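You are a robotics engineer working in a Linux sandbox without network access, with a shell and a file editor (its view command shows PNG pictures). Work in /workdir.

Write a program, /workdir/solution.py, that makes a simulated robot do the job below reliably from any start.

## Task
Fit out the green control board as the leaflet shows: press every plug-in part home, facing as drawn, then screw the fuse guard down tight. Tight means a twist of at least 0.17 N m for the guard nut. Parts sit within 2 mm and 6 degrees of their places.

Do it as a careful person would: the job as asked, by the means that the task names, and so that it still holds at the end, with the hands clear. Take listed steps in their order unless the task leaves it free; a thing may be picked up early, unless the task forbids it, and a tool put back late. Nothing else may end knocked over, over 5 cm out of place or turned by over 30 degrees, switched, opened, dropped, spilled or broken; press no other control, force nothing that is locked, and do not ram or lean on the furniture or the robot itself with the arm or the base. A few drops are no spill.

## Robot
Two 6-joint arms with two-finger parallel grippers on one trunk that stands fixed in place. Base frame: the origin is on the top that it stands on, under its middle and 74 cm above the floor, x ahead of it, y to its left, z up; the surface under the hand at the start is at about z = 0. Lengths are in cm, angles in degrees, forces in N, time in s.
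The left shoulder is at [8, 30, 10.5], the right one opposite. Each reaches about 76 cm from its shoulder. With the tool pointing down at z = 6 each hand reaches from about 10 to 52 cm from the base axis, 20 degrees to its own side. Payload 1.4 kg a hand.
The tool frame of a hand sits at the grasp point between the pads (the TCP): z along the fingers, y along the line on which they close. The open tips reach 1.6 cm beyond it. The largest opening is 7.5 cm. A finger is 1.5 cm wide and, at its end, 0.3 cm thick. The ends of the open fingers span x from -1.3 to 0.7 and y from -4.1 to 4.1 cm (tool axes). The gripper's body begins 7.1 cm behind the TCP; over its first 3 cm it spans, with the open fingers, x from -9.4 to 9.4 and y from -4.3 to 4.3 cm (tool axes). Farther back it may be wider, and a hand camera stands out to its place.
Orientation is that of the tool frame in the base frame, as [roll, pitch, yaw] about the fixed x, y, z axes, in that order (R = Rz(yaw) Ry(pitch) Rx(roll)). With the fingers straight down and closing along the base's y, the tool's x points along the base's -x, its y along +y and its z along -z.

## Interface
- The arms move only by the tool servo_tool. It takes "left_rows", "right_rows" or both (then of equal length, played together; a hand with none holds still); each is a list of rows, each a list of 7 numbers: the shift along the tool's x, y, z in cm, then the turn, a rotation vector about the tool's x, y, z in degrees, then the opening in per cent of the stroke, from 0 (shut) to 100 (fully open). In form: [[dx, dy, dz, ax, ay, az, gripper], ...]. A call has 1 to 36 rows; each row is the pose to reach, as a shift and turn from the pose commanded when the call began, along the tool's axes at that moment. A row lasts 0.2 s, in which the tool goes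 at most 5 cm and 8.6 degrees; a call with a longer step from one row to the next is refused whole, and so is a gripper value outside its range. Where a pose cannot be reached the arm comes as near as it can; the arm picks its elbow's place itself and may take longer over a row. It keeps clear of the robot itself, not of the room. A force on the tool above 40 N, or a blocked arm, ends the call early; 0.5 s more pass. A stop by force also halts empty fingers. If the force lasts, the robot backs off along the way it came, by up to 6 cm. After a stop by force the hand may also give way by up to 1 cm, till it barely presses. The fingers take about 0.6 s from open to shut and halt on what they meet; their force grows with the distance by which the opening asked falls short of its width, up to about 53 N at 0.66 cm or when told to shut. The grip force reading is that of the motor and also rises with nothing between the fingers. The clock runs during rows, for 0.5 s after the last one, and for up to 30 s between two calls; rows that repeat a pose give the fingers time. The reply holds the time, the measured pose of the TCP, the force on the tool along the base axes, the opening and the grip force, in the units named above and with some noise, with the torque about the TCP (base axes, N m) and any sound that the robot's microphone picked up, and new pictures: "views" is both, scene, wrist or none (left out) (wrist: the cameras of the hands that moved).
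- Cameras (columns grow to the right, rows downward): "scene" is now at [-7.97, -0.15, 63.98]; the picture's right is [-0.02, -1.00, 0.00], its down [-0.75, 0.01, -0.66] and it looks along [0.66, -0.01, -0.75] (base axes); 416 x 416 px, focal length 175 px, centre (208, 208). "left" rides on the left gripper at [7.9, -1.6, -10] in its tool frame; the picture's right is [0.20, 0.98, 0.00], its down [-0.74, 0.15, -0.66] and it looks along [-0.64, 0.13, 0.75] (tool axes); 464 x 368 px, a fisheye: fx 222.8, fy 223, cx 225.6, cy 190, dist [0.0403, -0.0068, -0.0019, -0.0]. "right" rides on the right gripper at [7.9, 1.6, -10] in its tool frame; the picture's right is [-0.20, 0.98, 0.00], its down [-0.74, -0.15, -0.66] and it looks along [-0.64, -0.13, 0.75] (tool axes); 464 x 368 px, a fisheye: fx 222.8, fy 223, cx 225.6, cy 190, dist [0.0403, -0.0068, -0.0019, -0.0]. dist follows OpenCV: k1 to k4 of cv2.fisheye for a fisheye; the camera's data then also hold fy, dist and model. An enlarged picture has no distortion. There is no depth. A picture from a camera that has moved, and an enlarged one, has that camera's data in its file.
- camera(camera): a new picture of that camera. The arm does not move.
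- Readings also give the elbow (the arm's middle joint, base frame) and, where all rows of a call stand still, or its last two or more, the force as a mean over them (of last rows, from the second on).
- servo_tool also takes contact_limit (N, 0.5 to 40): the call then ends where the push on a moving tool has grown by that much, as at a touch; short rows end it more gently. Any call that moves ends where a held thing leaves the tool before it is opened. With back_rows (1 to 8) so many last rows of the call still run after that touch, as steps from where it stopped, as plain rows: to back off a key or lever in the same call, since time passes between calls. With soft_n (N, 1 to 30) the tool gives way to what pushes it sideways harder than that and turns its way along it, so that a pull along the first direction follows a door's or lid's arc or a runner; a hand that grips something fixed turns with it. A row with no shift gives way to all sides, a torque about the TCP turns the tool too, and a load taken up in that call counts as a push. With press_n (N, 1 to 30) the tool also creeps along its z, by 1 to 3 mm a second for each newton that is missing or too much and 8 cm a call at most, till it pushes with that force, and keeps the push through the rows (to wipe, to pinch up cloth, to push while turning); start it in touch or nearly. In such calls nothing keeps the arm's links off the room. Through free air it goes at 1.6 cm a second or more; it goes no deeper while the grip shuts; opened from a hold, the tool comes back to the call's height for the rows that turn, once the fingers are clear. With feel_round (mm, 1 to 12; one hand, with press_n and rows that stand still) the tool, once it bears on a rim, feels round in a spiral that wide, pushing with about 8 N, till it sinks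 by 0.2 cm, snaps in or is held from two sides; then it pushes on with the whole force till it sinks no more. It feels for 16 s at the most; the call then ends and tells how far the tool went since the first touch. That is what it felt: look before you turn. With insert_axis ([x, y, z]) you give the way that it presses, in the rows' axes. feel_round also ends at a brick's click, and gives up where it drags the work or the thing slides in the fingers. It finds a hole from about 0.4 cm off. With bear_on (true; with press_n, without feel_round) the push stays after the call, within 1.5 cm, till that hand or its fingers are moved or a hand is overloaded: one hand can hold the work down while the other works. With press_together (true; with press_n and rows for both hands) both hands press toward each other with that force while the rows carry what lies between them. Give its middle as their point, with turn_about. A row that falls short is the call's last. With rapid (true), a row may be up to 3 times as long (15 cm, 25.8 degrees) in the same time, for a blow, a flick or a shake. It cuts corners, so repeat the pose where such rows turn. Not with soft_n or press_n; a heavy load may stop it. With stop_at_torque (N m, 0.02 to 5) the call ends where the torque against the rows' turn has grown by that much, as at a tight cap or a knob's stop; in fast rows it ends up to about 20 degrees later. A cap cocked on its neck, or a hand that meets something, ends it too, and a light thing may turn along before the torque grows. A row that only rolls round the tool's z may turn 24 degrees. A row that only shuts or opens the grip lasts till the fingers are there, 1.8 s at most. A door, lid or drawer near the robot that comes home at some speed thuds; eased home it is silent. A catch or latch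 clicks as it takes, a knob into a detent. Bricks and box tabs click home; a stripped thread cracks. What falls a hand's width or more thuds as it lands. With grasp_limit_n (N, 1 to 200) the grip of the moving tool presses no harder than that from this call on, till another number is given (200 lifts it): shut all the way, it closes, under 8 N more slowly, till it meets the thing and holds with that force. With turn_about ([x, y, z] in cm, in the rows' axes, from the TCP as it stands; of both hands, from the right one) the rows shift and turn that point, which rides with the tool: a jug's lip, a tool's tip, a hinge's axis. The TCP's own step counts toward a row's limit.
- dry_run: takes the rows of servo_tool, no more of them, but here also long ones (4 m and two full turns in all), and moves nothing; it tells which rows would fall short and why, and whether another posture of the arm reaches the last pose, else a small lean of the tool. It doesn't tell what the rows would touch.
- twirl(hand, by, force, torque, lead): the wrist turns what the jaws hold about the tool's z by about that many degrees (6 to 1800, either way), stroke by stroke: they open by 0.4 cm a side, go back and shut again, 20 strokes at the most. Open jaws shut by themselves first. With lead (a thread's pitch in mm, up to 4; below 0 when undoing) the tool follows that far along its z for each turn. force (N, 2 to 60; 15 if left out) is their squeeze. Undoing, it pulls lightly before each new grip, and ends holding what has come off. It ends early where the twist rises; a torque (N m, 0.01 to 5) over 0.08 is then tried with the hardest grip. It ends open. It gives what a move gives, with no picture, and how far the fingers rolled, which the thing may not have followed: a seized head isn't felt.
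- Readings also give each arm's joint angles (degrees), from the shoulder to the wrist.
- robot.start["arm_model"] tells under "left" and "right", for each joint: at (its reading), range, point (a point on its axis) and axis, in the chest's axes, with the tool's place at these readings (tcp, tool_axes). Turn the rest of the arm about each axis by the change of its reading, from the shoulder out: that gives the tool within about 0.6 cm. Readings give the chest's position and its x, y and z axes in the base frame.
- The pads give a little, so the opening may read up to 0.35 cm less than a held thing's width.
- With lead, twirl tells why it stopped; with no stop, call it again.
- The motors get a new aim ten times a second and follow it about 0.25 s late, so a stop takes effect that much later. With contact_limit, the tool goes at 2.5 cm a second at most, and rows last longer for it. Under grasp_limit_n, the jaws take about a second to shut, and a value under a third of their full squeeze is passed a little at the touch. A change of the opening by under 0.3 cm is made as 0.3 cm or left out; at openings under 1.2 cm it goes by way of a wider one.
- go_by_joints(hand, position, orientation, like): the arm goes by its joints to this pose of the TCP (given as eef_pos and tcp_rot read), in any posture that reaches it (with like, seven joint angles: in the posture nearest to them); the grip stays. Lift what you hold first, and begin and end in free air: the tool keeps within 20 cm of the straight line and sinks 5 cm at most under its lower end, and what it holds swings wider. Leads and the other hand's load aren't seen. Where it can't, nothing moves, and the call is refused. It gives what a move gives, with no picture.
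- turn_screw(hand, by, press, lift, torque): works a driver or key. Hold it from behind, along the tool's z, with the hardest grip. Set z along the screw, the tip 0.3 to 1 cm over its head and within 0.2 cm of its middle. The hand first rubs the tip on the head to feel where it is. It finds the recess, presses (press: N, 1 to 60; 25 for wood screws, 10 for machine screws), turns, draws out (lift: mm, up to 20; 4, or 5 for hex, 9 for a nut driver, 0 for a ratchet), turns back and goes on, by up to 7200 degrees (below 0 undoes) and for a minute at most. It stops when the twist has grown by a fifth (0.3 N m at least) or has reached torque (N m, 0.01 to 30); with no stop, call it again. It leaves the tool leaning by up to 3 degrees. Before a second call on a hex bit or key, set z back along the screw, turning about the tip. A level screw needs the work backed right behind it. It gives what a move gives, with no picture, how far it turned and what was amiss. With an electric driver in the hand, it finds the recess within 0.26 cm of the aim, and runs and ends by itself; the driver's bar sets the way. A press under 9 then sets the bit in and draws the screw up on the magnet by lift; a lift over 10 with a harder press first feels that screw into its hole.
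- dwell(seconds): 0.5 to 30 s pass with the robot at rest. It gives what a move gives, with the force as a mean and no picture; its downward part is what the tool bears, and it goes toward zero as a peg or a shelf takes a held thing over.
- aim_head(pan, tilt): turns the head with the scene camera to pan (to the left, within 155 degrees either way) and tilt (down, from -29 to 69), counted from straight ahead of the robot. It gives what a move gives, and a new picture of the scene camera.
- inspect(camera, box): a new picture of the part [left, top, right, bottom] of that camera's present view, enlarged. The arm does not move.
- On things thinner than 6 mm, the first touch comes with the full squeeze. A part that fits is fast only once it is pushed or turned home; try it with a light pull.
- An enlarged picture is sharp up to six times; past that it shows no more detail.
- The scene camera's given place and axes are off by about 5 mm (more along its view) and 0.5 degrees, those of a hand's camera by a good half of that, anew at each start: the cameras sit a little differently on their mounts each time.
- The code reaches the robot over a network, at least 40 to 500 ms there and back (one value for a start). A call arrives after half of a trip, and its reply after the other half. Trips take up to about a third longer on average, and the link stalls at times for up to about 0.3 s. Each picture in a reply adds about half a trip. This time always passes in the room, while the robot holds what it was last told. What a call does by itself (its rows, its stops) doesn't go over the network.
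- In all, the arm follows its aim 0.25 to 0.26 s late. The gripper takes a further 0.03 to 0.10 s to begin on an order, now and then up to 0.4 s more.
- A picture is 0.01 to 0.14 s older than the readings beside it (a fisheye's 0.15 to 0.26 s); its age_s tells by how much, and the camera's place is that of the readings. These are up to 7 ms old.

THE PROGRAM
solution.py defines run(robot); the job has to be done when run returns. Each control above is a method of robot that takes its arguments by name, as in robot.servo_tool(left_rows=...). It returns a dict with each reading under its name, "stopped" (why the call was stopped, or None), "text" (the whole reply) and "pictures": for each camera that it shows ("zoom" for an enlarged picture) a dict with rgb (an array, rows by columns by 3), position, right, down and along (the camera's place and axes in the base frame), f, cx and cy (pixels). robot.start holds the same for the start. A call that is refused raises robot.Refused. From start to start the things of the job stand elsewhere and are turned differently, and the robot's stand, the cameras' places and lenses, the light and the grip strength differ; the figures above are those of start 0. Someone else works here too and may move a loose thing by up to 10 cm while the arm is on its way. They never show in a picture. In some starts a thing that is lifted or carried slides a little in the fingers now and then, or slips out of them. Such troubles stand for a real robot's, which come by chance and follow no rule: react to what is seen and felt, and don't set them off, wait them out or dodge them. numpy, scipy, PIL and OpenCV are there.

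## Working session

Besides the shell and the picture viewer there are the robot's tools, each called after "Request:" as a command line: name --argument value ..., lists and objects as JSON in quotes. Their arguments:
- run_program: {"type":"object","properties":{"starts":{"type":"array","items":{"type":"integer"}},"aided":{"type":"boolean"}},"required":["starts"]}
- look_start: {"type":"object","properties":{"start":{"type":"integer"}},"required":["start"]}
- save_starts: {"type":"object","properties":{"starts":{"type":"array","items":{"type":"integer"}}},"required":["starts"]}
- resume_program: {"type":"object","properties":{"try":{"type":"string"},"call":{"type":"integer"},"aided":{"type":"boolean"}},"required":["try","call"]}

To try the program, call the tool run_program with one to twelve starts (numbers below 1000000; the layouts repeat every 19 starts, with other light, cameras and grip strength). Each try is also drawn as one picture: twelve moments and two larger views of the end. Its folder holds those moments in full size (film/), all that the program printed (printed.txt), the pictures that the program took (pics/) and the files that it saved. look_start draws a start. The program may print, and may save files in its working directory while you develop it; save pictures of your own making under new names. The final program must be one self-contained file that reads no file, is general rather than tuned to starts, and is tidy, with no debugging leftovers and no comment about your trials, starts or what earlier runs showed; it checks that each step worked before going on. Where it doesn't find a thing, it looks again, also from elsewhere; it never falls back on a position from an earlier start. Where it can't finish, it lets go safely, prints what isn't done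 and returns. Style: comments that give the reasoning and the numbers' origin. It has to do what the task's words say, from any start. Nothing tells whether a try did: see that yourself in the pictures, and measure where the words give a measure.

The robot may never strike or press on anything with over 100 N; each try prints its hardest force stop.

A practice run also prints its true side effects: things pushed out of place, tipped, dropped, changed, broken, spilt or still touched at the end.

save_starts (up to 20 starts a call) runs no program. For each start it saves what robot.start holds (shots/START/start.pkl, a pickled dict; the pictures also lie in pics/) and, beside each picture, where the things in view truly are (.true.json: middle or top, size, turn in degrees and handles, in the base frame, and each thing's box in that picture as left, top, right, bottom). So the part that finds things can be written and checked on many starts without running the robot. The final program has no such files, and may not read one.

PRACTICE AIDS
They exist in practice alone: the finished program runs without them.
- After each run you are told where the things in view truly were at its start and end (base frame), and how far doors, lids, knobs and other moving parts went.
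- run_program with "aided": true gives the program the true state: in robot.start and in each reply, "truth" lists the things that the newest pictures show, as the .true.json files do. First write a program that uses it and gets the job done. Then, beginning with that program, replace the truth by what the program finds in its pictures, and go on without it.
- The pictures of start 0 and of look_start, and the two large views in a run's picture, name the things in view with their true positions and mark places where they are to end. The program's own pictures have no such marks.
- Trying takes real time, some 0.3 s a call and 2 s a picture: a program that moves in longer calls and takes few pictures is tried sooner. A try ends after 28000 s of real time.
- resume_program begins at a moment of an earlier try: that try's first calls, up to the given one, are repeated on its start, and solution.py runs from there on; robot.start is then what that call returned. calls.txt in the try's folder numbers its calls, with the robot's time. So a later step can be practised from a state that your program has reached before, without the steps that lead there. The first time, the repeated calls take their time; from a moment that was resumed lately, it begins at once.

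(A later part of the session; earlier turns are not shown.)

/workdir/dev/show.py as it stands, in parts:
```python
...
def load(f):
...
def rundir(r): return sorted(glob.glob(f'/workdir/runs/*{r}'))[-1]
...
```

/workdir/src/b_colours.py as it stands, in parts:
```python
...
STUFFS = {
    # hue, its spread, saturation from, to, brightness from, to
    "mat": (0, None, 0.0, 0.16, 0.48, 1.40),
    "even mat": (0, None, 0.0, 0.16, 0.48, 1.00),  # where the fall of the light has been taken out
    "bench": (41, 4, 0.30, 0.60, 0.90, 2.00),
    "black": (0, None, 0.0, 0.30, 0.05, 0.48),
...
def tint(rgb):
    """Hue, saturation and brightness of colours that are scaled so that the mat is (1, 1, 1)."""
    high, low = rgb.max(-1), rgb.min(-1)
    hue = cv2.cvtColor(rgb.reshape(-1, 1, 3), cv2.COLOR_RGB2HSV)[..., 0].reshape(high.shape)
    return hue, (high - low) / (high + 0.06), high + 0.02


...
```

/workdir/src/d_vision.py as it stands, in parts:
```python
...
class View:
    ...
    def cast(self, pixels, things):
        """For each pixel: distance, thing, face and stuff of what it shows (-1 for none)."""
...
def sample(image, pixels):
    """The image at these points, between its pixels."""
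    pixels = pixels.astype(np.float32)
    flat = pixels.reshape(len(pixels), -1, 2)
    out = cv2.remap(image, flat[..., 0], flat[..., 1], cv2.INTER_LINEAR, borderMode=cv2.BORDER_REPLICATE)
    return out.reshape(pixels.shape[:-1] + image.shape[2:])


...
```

View /workdir/tmp/b.png

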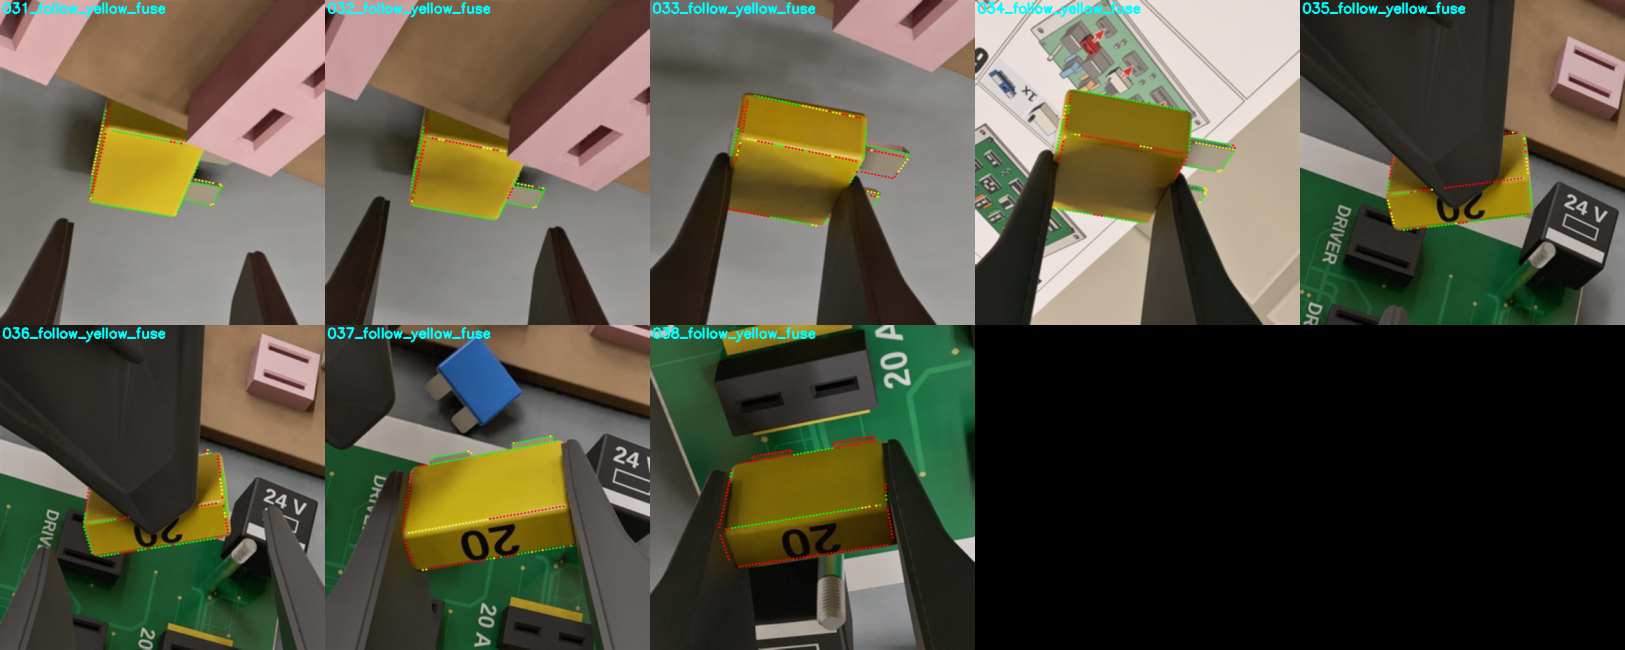

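View /workdir/tmp/a.png

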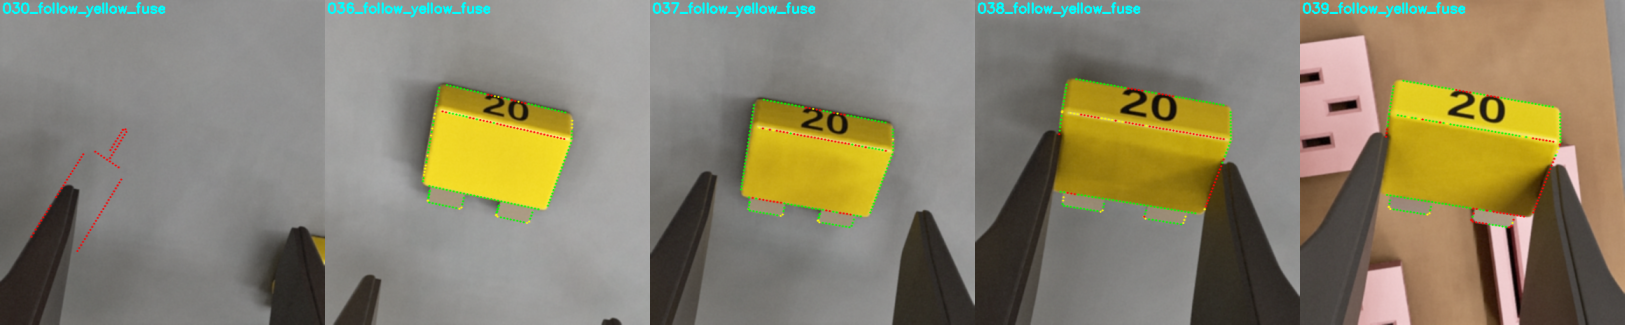

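```bash
cd /workdir/dev && cat > col.py <<'E'
from show import *
import collections
def stats(items):
    S=collections.defaultdict(list)
    for v,sh,fr,oth in items:
        px=np.stack(np.meshgrid(np.arange(4,460,6),np.arange(4,460,6)),-1).reshape(-1,2).astype(float); n=int(len(px)**.5)
        d,w,f,st=v.cast(px,[(sh,fr),*oth]); key=np.where(w==0,f,-1).reshape(n,n).astype(np.float32)
        core=((cv2.dilate(key,np.ones((3,3)))==cv2.erode(key,np.ones((3,3))))&(key>=0)).ravel()
        if not core.any(): continue
        h,s,b=tint(sample(v.rgb,px[core]))
        for ff in np.unique(f[core]):
            m=f[core]==ff
            if m.sum()>=6: S[list(STUFFS)[sh.stuff[ff]]]+=[[np.percentile((x[m]+30)%360-30 if x is h else x[m],p) for x in(h,s,b)] for p in(20,50,80)]
    for k,a in S.items():
        a=np.array(a); print('%-7s'%k,len(a)//3,*[np.percentile(a[:,i],[1,5,50,95,99]).round(2 if i else 0) for i in range(3)],STUFFS[k])
if __name__=='__main__':
    I=[]
    for r in sys.argv[1:]:
      for D in glob.glob(f'/workdir/runs/{r}_*'):
        for f in sorted(glob.glob(D+'/d/*')):
            if any(t in f for t in('follow','seat','calibr')):
                d=load(f)
                if d['support']>.28: I+=[(v,d['shape'],fr,d['others']) for v,fr in zip(d['views'],d['frames'])]
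    stats(I)
E
python col.py 015; python - <<'E'
from col import *
D=[load(f) for k in(0,2,5,12) for f in sorted(glob.glob(rundir(f'014_start{k}')+'/d/*part*'))]
C=pickle.load(open('../tmp/c4_0.pkl','rb'))+pickle.load(open('../tmp/c4_5.pkl','rb')); C=[o for o in C if o['tag'][0]=='p']; V=[(v,d) for d in D for v in d['views']]
print(); stats([(v,d['shape'],o['frame'],d['others']) for (v,d),o in zip(V,C) if o['support']>.4])
E
cd ..; for k in 0 12; do echo == $k; ./L 015_start$k | sed -n '/STEP/,$p' | grep -v -E 'facings|survey|rack|tray|head' | cut -c1-140| head -50; done
```

```text
steel   106 [ -1.  12.  32.  41. 241.] [0.02 0.03 0.15 0.6  0.75] [0.31 0.43 1.06 1.45 1.67] (0, None, 0.0, 0.26, 0.35, 2.2)
pcb     56 [127. 132. 140. 143. 144.] [0.37 0.45 0.62 0.75 0.78] [0.44 0.54 0.73 0.88 0.99] (142, 6, 0.32, 0.87, 0.24, 1.15)
black   184 [-17. -10.  14.  37. 319.] [0.03 0.04 0.07 0.15 0.24] [0.13 0.2  0.35 0.53 0.59] (0, None, 0.0, 0.3, 0.05, 0.48)
yellow  120 [37. 40. 48. 54. 54.] [0.7  0.8  0.88 0.92 0.92] [0.29 0.54 1.34 1.69 1.84] (50.5, 4.5, 0.72, 0.96, 0.5, 2.0)

white   40 [ 23.  24.  35. 224. 233.] [0.01 0.02 0.09 0.24 0.34] [0.26 0.53 1.48 1.8  1.84] (0, None, 0.0, 0.26, 0.62, 2.1)
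pins    39 [ 20.  26.  37.  50. 109.] [0.02 0.12 0.65 0.82 0.84] [0.13 0.16 0.71 1.19 1.7 ] (38, 6, 0.5, 0.92, 0.15, 1.6)
purple  32 [263. 265. 274. 292. 314.] [0.29 0.51 0.66 0.73 0.75] [0.15 0.21 0.69 1.52 1.94] (275, 9, 0.45, 0.82, 0.12, 1.25)
black   57 [-10.  -5.  22.  74. 238.] [0.02 0.03 0.09 0.32 0.39] [0.07 0.09 0.24 0.53 0.57] (0, None, 0.0, 0.3, 0.05, 0.48)
blue    19 [208. 209. 217. 220. 224.] [0.16 0.27 0.74 0.82 0.87] [0.46 0.59 1.4  1.7  1.74] (214.5, 6, 0.66, 0.9, 0.33, 1.8)
steel   61 [-14.  -8.  33. 254. 299.] [0.01 0.02 0.09 0.29 0.35] [0.6  0.74 1.16 1.86 1.87] (0, None, 0.0, 0.26, 0.35, 2.2)
print   22 [ -5.   2.  25. 180. 242.] [0.02 0.02 0.08 0.21 0.26] [0.18 0.21 0.38 1.33 1.44] (0, None, 0.0, 0.6, 0.05, 2.0)
green   12 [117. 122. 129. 134. 136.] [0.19 0.23 0.66 0.73 0.73] [0.32 0.35 1.1  1.53 1.56] (130, 5, 0.57, 0.8, 0.35, 1.55)
yellow  11 [44. 44. 51. 55. 55.] [0.67 0.71 0.84 0.9  0.9 ] [0.8  0.82 1.53 1.78 1.8 ] (50.5, 4.5, 0.72, 0.96, 0.5, 2.0)
red     10 [1. 1. 4. 5. 5.] [0.77 0.77 0.84 0.87 0.88] [0.34 0.47 1.21 1.52 1.54] (3, 3.5, 0.62, 0.92, 0.42, 1.9)
brass   12 [35. 35. 37. 42. 45.] [0.73 0.75 0.85 0.88 0.88] [0.6  0.66 1.05 1.29 1.38] (38, 5, 0.55, 0.92, 0.12, 1.6)
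hole    6 [ 21.  21.  32.  61. 100.] [0.02 0.02 0.3  0.73 0.74] [0.02 0.02 0.22 0.41 0.45] (0, None, 0.0, 0.85, 0.05, 1.3)
orange  9 [16. 16. 25. 30. 30.] [0.4  0.86 0.88 0.89 0.9 ] [0.56 0.59 1.49 1.56 1.6 ] (27, 6, 0.78, 0.97, 0.5, 2.1)
== 0
  84 c71 STEP yellow fuse 84.40
  84 c71 go left 1 [  1.96  36.31  52.45  87.15 -13.54 -73.77]
 104 c73 go left 2 [-18.04  18.33  77.71  63.72  21.75 -66.23]
 107 c76   #28 examine yellow fuse sup 0.74 merit 5.75
 107 c76   #29 follow yellow fuse sup 0.75 merit 5.72
 107 c76 rest yellow fuse -0.12 0.12
 107 c76 chain 5.76 left w 2.9 dip 0.9 z [1.  0.  0.3] right w 0.9 dip 1.5 z [ 0.   0.3 -1. ]
 107 c76 plan yellow fuse left 0.8 0.7 right inf 0.7
 107 c76 go left 2 [  -0.24   36.09   61.28   80.48  -14.38 -102.14]
 112 c79 again 0.60 5.78 0.59 5.93
 112 c79   #30 follow yellow fuse sup 0.60 merit 5.78
 112 c79 take [-0.1   0.19 -0.88] 1.59
 114 c80 TROUBLE the left hand has nowhere to look from
 117 c81 go left 1 [  0. -40.  85.  10.   0.   0.]
 121 c93 STEP yellow fuse 121.30
 121 c93 go left 1 [  3.28  25.2   71.67  69.82 -16.42 -68.16]
 138 c95 go left 2 [ -18.68   34.51   51.3    92.33   23.14 -105.46]
 141 c98   #34 examine yellow fuse sup 0.79 merit 5.93
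 141 c98   #35 follow yellow fuse sup 0.80 merit 5.92
 141 c98 rest yellow fuse -0.08 0.08
 141 c98 chain 5.77 left w 2.9 dip 0.9 z [-1.   0.   0.3] right w 0.9 dip 1.5 z [ 0.   0.3 -1. ]
 141 c98 plan yellow fuse left 0.7 0.7 right inf 0.7
 141 c98 go left 2 [  -0.09   35.43   62.79   78.86  -15.25 -101.4 ]
 145 c101   #36 follow yellow fuse sup 0.62 merit 6.80
 145 c101 take [-0.09  0.17 -0.7 ] 2.41
 148 c102 settle left [-0.04  0.04  0.23] 0.22
 150 c103 settle left [ 0.09 -0.13 -0.3 ] 0.21
 153 c104 settle left [-0.14  0.13  0.19] 0.28
 155 c105 settle left [ 0.08  0.01 -0.05] 0.46
 155 c106 again 0.43 -0.02 0.58 2.02
 155 c106   #37 follow yellow fuse sup 0.58 merit 2.02
 155 c106 take [ 0.37 -0.32  0.41] 179.20
 158 c107 go left 1 [  0.48  33.89  57.5   85.61 -10.99 -99.12]
 159 c109 go left 1 [ -7.36  35.09  52.02  78.84  -3.6  -21.65]
 162 c111   #38 examine yellow fuse sup 0.68 merit 7.19
 162 c111   #39 follow yellow fuse sup 0.70 merit 7.16
 162 c111 rest yellow fuse 0.29 -0.29
 162 c111 chain 5.75 left w 2.9 dip 0.9 z [-1.   0.   0.3] right w 0.9 dip 1.5 z [ 0.   0.3 -1. ]
 162 c111 plan yellow fuse left 0.8 0.7 right inf 0.7
 162 c111 go left 1 [  -1.59   32.77   65.79   76.1   -11.6  -103.85]
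 165 c113 again 0.50 2.57 0.60 3.43
 165 c113   #40 follow yellow fuse sup 0.60 merit 3.43
 165 c113 take [ 0.06 -0.12  0.05] 29.95
 168 c114 go left 1 [  -0.76   26.45   67.8    78.31   -8.69 -106.63]
 169 c116 go left 2 [-17.99  23.58  70.29  71.35  22.71 -79.03]
 173 c119   #41 examine yellow fuse sup 0.72 merit 6.29
 173 c119   #42 follow yellow fuse sup 0.71 merit 6.29
 173 c119 rest yellow fuse 0.48 -0.48
 173 c119 chain 5.59 left w 2.9 dip 0.9 z [-1.   0.   0.3] right w 0.9 dip 1.5 z [ 0.   0.3 -1. ]
 173 c119 plan yellow fuse left 0.6 0.7 right inf 0.7
== 12
  78 c70 STEP yellow fuse 78.50
  78 c70 go right 1 [17.35  2.88 99.7  77.32 18.2  61.76]
 100 c72 go right 2 [ 40.85 -21.88 116.61  59.33  -7.27  51.27]
 103 c75   #28 examine yellow fuse sup 0.71 merit 3.99
 103 c75   #30 follow yellow fuse sup 0.74 merit 3.96
 103 c75 rest yellow fuse -0.31 0.30
 103 c75 chain 5.98 left w 2.9 dip 0.6 z [-1.   0.   0.3] right w 0.9 dip 0.9 z [ 0.  0. -1.]
 103 c75 plan yellow fuse left 1.3 3.6 right 0.9 0.2
 103 c75 go right 1 [  0. -40.  85.  10.   0.   0.]
 107 c76 go left 1 [-60.35  37.86  53.61  79.74 -12.5   54.86]
 110 c78 again 0.46 2.35 0.44 2.64
 110 c78   #31 follow yellow fuse sup 0.46 merit 2.35
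 110 c78 take [-0.15 -0.04  0.22] 1.04
 113 c79 settle left [ 0.02 -0.    0.15] 0.27
 113 c80 again 0.44 -1.13 0.24 -0.45
 113 c80   #32 follow yellow fuse sup 0.44 merit -1.13
 113 c80 take [-0.1  -0.05  0.11] 0.71
 116 c81 settle left [ 0.    0.23 -0.01] 0.28
 118 c82 settle left [ 0.28 -0.03  0.17] 0.56
 120 c83 settle left [-0.02 -0.02 -0.03] 0.07
 122 c84 arrived [ 0.18  0.16 -0.08] 0.40 [-0.2  0.6  1.5]
 123 c85 shut 0.00 2.90
 124 c86 TROUBLE the fingers missed the yellow fuse
 126 c87 go left 1 [  0. -40.  85.  10.   0.   0.]
 131 c99 STEP yellow fuse 130.70
 131 c99 go right 1 [ 19.21  -4.22 104.96  70.95  14.78  62.02]
 150 c101 go right 2 [ 49.19  12.56  81.55  95.27 -20.74  99.89]
 153 c104   #36 examine yellow fuse sup 0.68 merit 4.45
 153 c104   #38 follow yellow fuse sup 0.69 merit 4.46
 153 c104 rest yellow fuse -0.33 -0.48
 153 c104 chain 5.17 left w 2.9 dip 0.9 z [1.  0.  0.3] right w 0.9 dip 0.9 z [ 0.  0. -1.]
 153 c104 plan yellow fuse left 0.3 3.6 right 0.1 0.2
 153 c104 go right 1 [  0. -40.  85.  10.   0.   0.]
 157 c105 go left 1 [-59.39  39.01  51.    81.37 -12.97  58.21]
 160 c107 again 0.43 2.29 0.43 2.52
 160 c107   #39 follow yellow fuse sup 0.43 merit 2.29
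 160 c107 take [-0.05 -0.02 -0.12] 1.20
 163 c108 settle left [-0.02  0.06  0.08] 0.20
 163 c109 again 0.42 -1.67 0.33 -0.15
 163 c109   #40 follow yellow fuse sup 0.42 merit -1.67
 163 c109 take [-0.14 -0.07  0.08] 0.72
 166 c110 settle left [-0.04  0.16  0.03] 0.37
 168 c111 settle left [ 0.12 -0.12  0.09] 0.53
 170 c112 settle left [-0.07  0.05 -0.02] 0.56
 172 c113 settle left [-0.07 -0.   -0.38] 0.20
 174 c114 arrived [ 0.07  0.06 -0.44] 0.52 [-0.2 -0.3  1.4]
 174 c114 TROUBLE the fingers don't get round the yellow fuse
 176 c115 go left 1 [  0. -40.  85.  10.   0.   0.]
 181 c127 STEP yellow fuse 180.80
 181 c127 go right 1 [16.39  4.73 97.74 77.74 18.2  60.74]
```

```bash
cd /workdir/dev && python show.py 015_start0 30 36 37 40 x0.9 && cp ../tmp/a.png ../tmp/b.png && python show.py 015_start12 31 32 39 40 x0.9; python -c "
import cv2,numpy as np
cv2.imwrite('../tmp/a.png',np.vstack([cv2.imread('../tmp/b.png'),cv2.imread('../tmp/a.png')]))"
```

```text
(no output)
```

View /workdir/tmp/a.png

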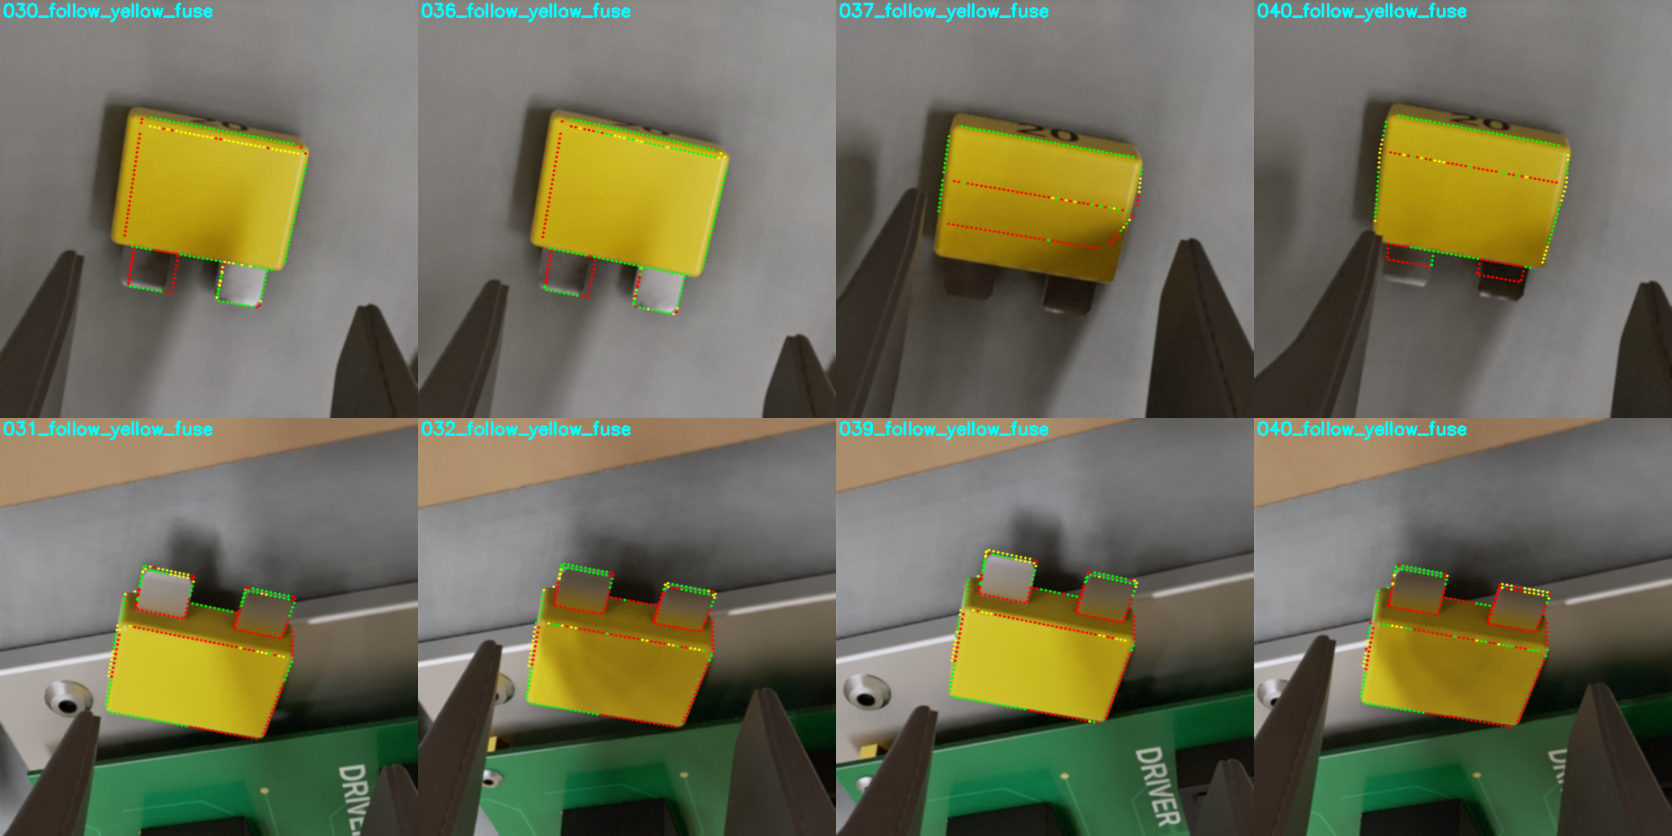

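```bash
cd /workdir && cat dev/rig0.py | head -50; ls runs/009_start38 | grep -v '^p[0-9]' ; head -c 2500 runs/009_start38/log.txt; ls runs/011_start0 runs/010_start1| grep -v '^p[0-9]'; ls tmp/*.py
```

```text
from eng import *
import warnings
class Arm:
    def __init__(s,rig,name):
        s.rig,s.name=rig,name; s.grip=100; s.aim=None
        s.lag=np.array([-np.array([.42,1.1,1.0,1.4,1.05,1.0]),[.42,1.0,1.0,1.4,1.05,1.0]])
        s.mount=inverse(read_pose(rig.last,name))@camera_pose(rig.last['pictures'][name])
    @property
    def q(s): return joints_for(s.name,read_pose(s.rig.last,s.name))
    def sync(s,q):
        T=tool_at(s.name,q)
        with warnings.catch_warnings():
            warnings.simplefilter('ignore'); e=Rotation.from_matrix(T[:3,:3]).as_euler('xyz',degrees=True)
        s.rig.call('go_by_joints',hand=s.name,position=T[:3,3].tolist(),orientation=e.tolist()); s.aim=np.array(q,float)
    def play(s,path,**k):
        back=inverse(tool_at(s.name,s.aim)); rows=[[*D[:3,3].tolist(),*spin_of(D).tolist(),s.grip] for D in back@tool_at(s.name,np.array(path))]
        s.aim=np.array(path[-1]); return s.rig.call('servo_tool',**{s.name+'_rows':rows},**k)
    def glide(s,q,pace=2.4,rest=1):
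        for n in range(1,36):
            t=np.linspace(0,1,n+1); t=.5*t+.5*(.5-.5*np.cos(np.pi*t)); P=s.aim+t[:,None]*(q-s.aim); T=tool_at(s.name,P)
            g=np.array([gap(a,b) for a,b in zip(T,T[1:])])/[4.9,8.4]
            if g.max()<pace: break
        return s.play(list(P[1:])+[q]*rest,**({'rapid':True} if g.max()>1 else {}))
    def toward(s,goal,rest=1):
        q=s.q; miss=goal-q; way=np.sign(miss); lag=np.where(way>0,s.lag[1],s.lag[0])
        leaning=way*(s.aim-q)>.6*way*lag
        new=np.where(leaning&(np.abs(miss)<2),s.aim+miss,goal+lag*.85)
        new=np.where(np.abs(miss)<[.04,.05,.05,.08,.08,.2],q+.6*(s.aim-q),new)
        return s.glide(new,rest=rest)
class Rig:
    def __init__(s,robot):
        s.robot=robot; s.last=robot.start; s.arms={h:Arm(s,h) for h in('left','right')}; s.n=0
    def call(s,name,**k):
        r=getattr(s.robot,name)(**k)
        if 'left_eef_pos' in r: s.last=r
        return r
    def snap(s,cam,box=None,**extra):
        r=s.robot.camera(camera=cam) if box is None else s.robot.inspect(camera=cam,box=[float(b) for b in box])
        p=dict(r['pictures'][cam if box is None else 'zoom']); p.update(cam=cam,box=box,**extra)
        p['read']={k:v for k,v in s.last.items() if k not in('pictures','text')}
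        s.n+=1; pickle.dump(p,open(f'p{s.n:03d}.pkl','wb')); return p
    def boxat(s,h,P,half):
        from base import fish,clipbox
        pc=carry(inverse(read_pose(s.last,h)@s.arms[h].mount),P); u=fish(pc); w=max(222.8*np.arctan(half/norm(pc)),39)
        return clipbox([u[0]-w,u[1]-w,u[0]+w,u[1]+w])
def startno(): return int(os.getcwd().split('start')[-1].split('_')[0])
calls.txt
film
film.png
log.txt
pics
printed.txt
solution.py
start.pkl
long left 4.3 None [-0.138 -0.929  1.034 -1.249 -0.802 -1.003] [-0.167 -0.924  1.029 -1.272 -0.665 -1.005]
long left 4.4 None [-0.404 -1.092  1.083  0.435  0.989  0.932] [-0.414 -1.068  1.024  0.471  0.987  0.821]
long left 3.1 None [-0.045  0.719 -1.004  1.524 -0.884  0.862] [-0.078  0.726 -0.99   1.382 -0.717  0.881]
long left 4.7 None [ 0.616 -1.354  1.399 -1.396  0.666 -0.807] [ 0.611 -1.323  1.331 -1.27   0.617 -0.625]
    [ 0.117 -0.397 -0.187 -0.174  0.101  0.047] [-0.493 -1.332  0.663 -1.364  0.994  0.672]
    [-0.246 -0.299 -0.263  0.01  -0.214  0.081] [ 0.111 -1.631 -1.113 -1.354  0.78   0.437]
    [ 0.085 -0.332 -0.06  -0.065  0.003  0.063] [-0.272 -1.964 -1.173 -0.887 -0.89   0.244]
    [-0.186  0.095  0.09   0.054 -0.092  0.108] [ 0.171 -1.868 -1.083 -0.413 -0.629  0.192]
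    [ 0.121  0.038 -0.271  0.163  0.206  0.126] [-0.236  0.888  0.579 -0.139 -0.687  0.134]
small left [[0.46, 0.45, 0.3, 0.22, 0.2], [0.77, 0.69, 0.45, 0.4, 0.25]]
    [ 0.215  0.487 -0.83   0.437 -0.313  0.291] [ 0.572  1.375 -1.68   1.627 -0.999  1.141]
    [-0.023 -0.188  0.59  -0.506  0.234 -0.205] [ 0.549  1.187 -1.09   1.121 -0.765  0.936]
    [-0.051 -0.039 -0.04  -0.216 -0.141 -0.016] [ 0.302 -0.974  0.81  -1.406  0.751 -0.866]
    [ 0.202 -0.114  0.1   -0.095  0.2   -0.084] [-0.155 -0.659  0.626 -1.501 -0.693 -0.588]
    [-0.043 -0.054 -0.01   0.167 -0.117 -0.027] [ 0.314 -0.989  0.616 -1.334  0.775 -0.295]
small left [[0.2, 0.14, 0.15, 0.22, 0.09], [0.29, 0.31, 0.34, 0.39, 0.17]]
    [ 0.17   0.644 -0.755  0.582 -0.174  0.037] [ 0.483  1.494 -1.605  1.772 -1.067  0.887]
    [ 0.105 -0.239  0.268 -0.468 -0.031  0.059] [ 0.588  1.256 -1.337  1.304 -1.098  0.554]
    [-0.139 -0.161  0.224 -0.404 -0.038  0.111] [ 0.45  -1.096  1.074 -1.594 -0.666  0.384]
    [ 0.189 -0.133 -0.276  0.374 -0.12   0.101] [-0.168 -1.229  0.798 -1.22  -0.482  0.221]
    [-0.15  -0.129 -0.185 -0.237  0.169  0.062] [ 0.207 -1.358 -1.035  0.953 -0.724  0.093]
small left [[0.18, 0.13, 0.16, 0.24, 0.31], [0.51, 0.44, 0.42, 0.11, 0.6]]
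long left 3.4 None [ 0.33   0.927 -1.135  1.346 -0.961  1.238] [ 0.3    0.986 -1.186  1.403 -0.803  1.02 ]
long left 3.1 None [-0.022 -0.2    1.244 -1.604  0.974 -1.171] [ 0.006 -0.317  1.402 -1.762  0.847 -0.962]
long left 3.0 None [ 0.511  1.824 -1.006 -0.996 -0.818 -0.874] [ 0.526  1.755 -1.019 -0.928 -0.875 -0.676]
long left 3.5 None [ 0.095 -1.401  1.242 -1.628  1.099 -0.999] [ 0.118 -1.372  1.19  -1.51   0.87  -0.872]
    [ 0.077 -0.232  0.545 -0.592 -0.185 -runs/010_start1:
calls.txt
film
film.png
log.txt
pics
printed.txt
solution.py
start.pkl

runs/011_start0:
calls.txt
film
film.png
head.pkl
pics
printed.txt
solution.py
start.pkl
tmp/x1.py
tmp/x2.py
```

```bash
cd /workdir && wc -l src/*.py && ls dev tmp | head -150
```

```text
   188 src/a_geometry.py
    63 src/b_colours.py
   100 src/c_models.py
   351 src/d_vision.py
    67 src/e_arms.py
   264 src/f_table.py
    93 src/g_room.py
   239 src/h_motion.py
   222 src/i_plan.py
    69 src/j_calibration.py
   283 src/k_cell.py
   201 src/l_job.py
  2140 total
dev:
__pycache__
adjust.py
base.py
build.py
c1.py
c2.py
c3.py
c4.py
c5.py
c6.py
c7.py
c8.py
col.py
ed.py
eng.py
f1.py
f2.py
f3.py
f4.py
f5.py
g1.py
hooks.py
k1.py
models0.py
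par.sh
rig0.py
s1.py
s2.py
s3.py
s4.py
show.py
showlog.py
sv.py
t1.py
t10.py
t2.py
t3.py
t4.py
t5.py
t6.py
t7.py
t8.py
t9.py
tr.py
v1.py
v2.py
v3.py
v4.py

tmp:
CAL.pkl
PF1.pkl
PF2.pkl
PP.pkl
a.png
b.png
boardfit.pkl
boardviews.pkl
c4_0.pkl
c4_0.png
c4_12.png
c4_2.png
c4_5.pkl
c4_5.png
cal.pkl
fing.pkl
o1.txt
o2.txt
partviews.pkl
sv0.pkl
sv0.png
sv1.pkl
sv1.png
sv10.pkl
sv10.png
sv11.pkl
sv11.png
sv12.pkl
sv12.png
sv13.pkl
sv13.png
sv14.pkl
sv14.png
sv15.pkl
sv15.png
sv16.pkl
sv16.png
sv17.pkl
sv17.png
sv18.pkl
sv18.png
sv2.pkl
sv2.png
sv3.pkl
sv3.png
sv4.pkl
sv4.png
sv5.pkl
sv5.png
sv6.pkl
sv6.png
sv7.pkl
sv7.png
sv8.pkl
sv8.png
sv9.pkl
sv9.png
x1.py
x2.py
```

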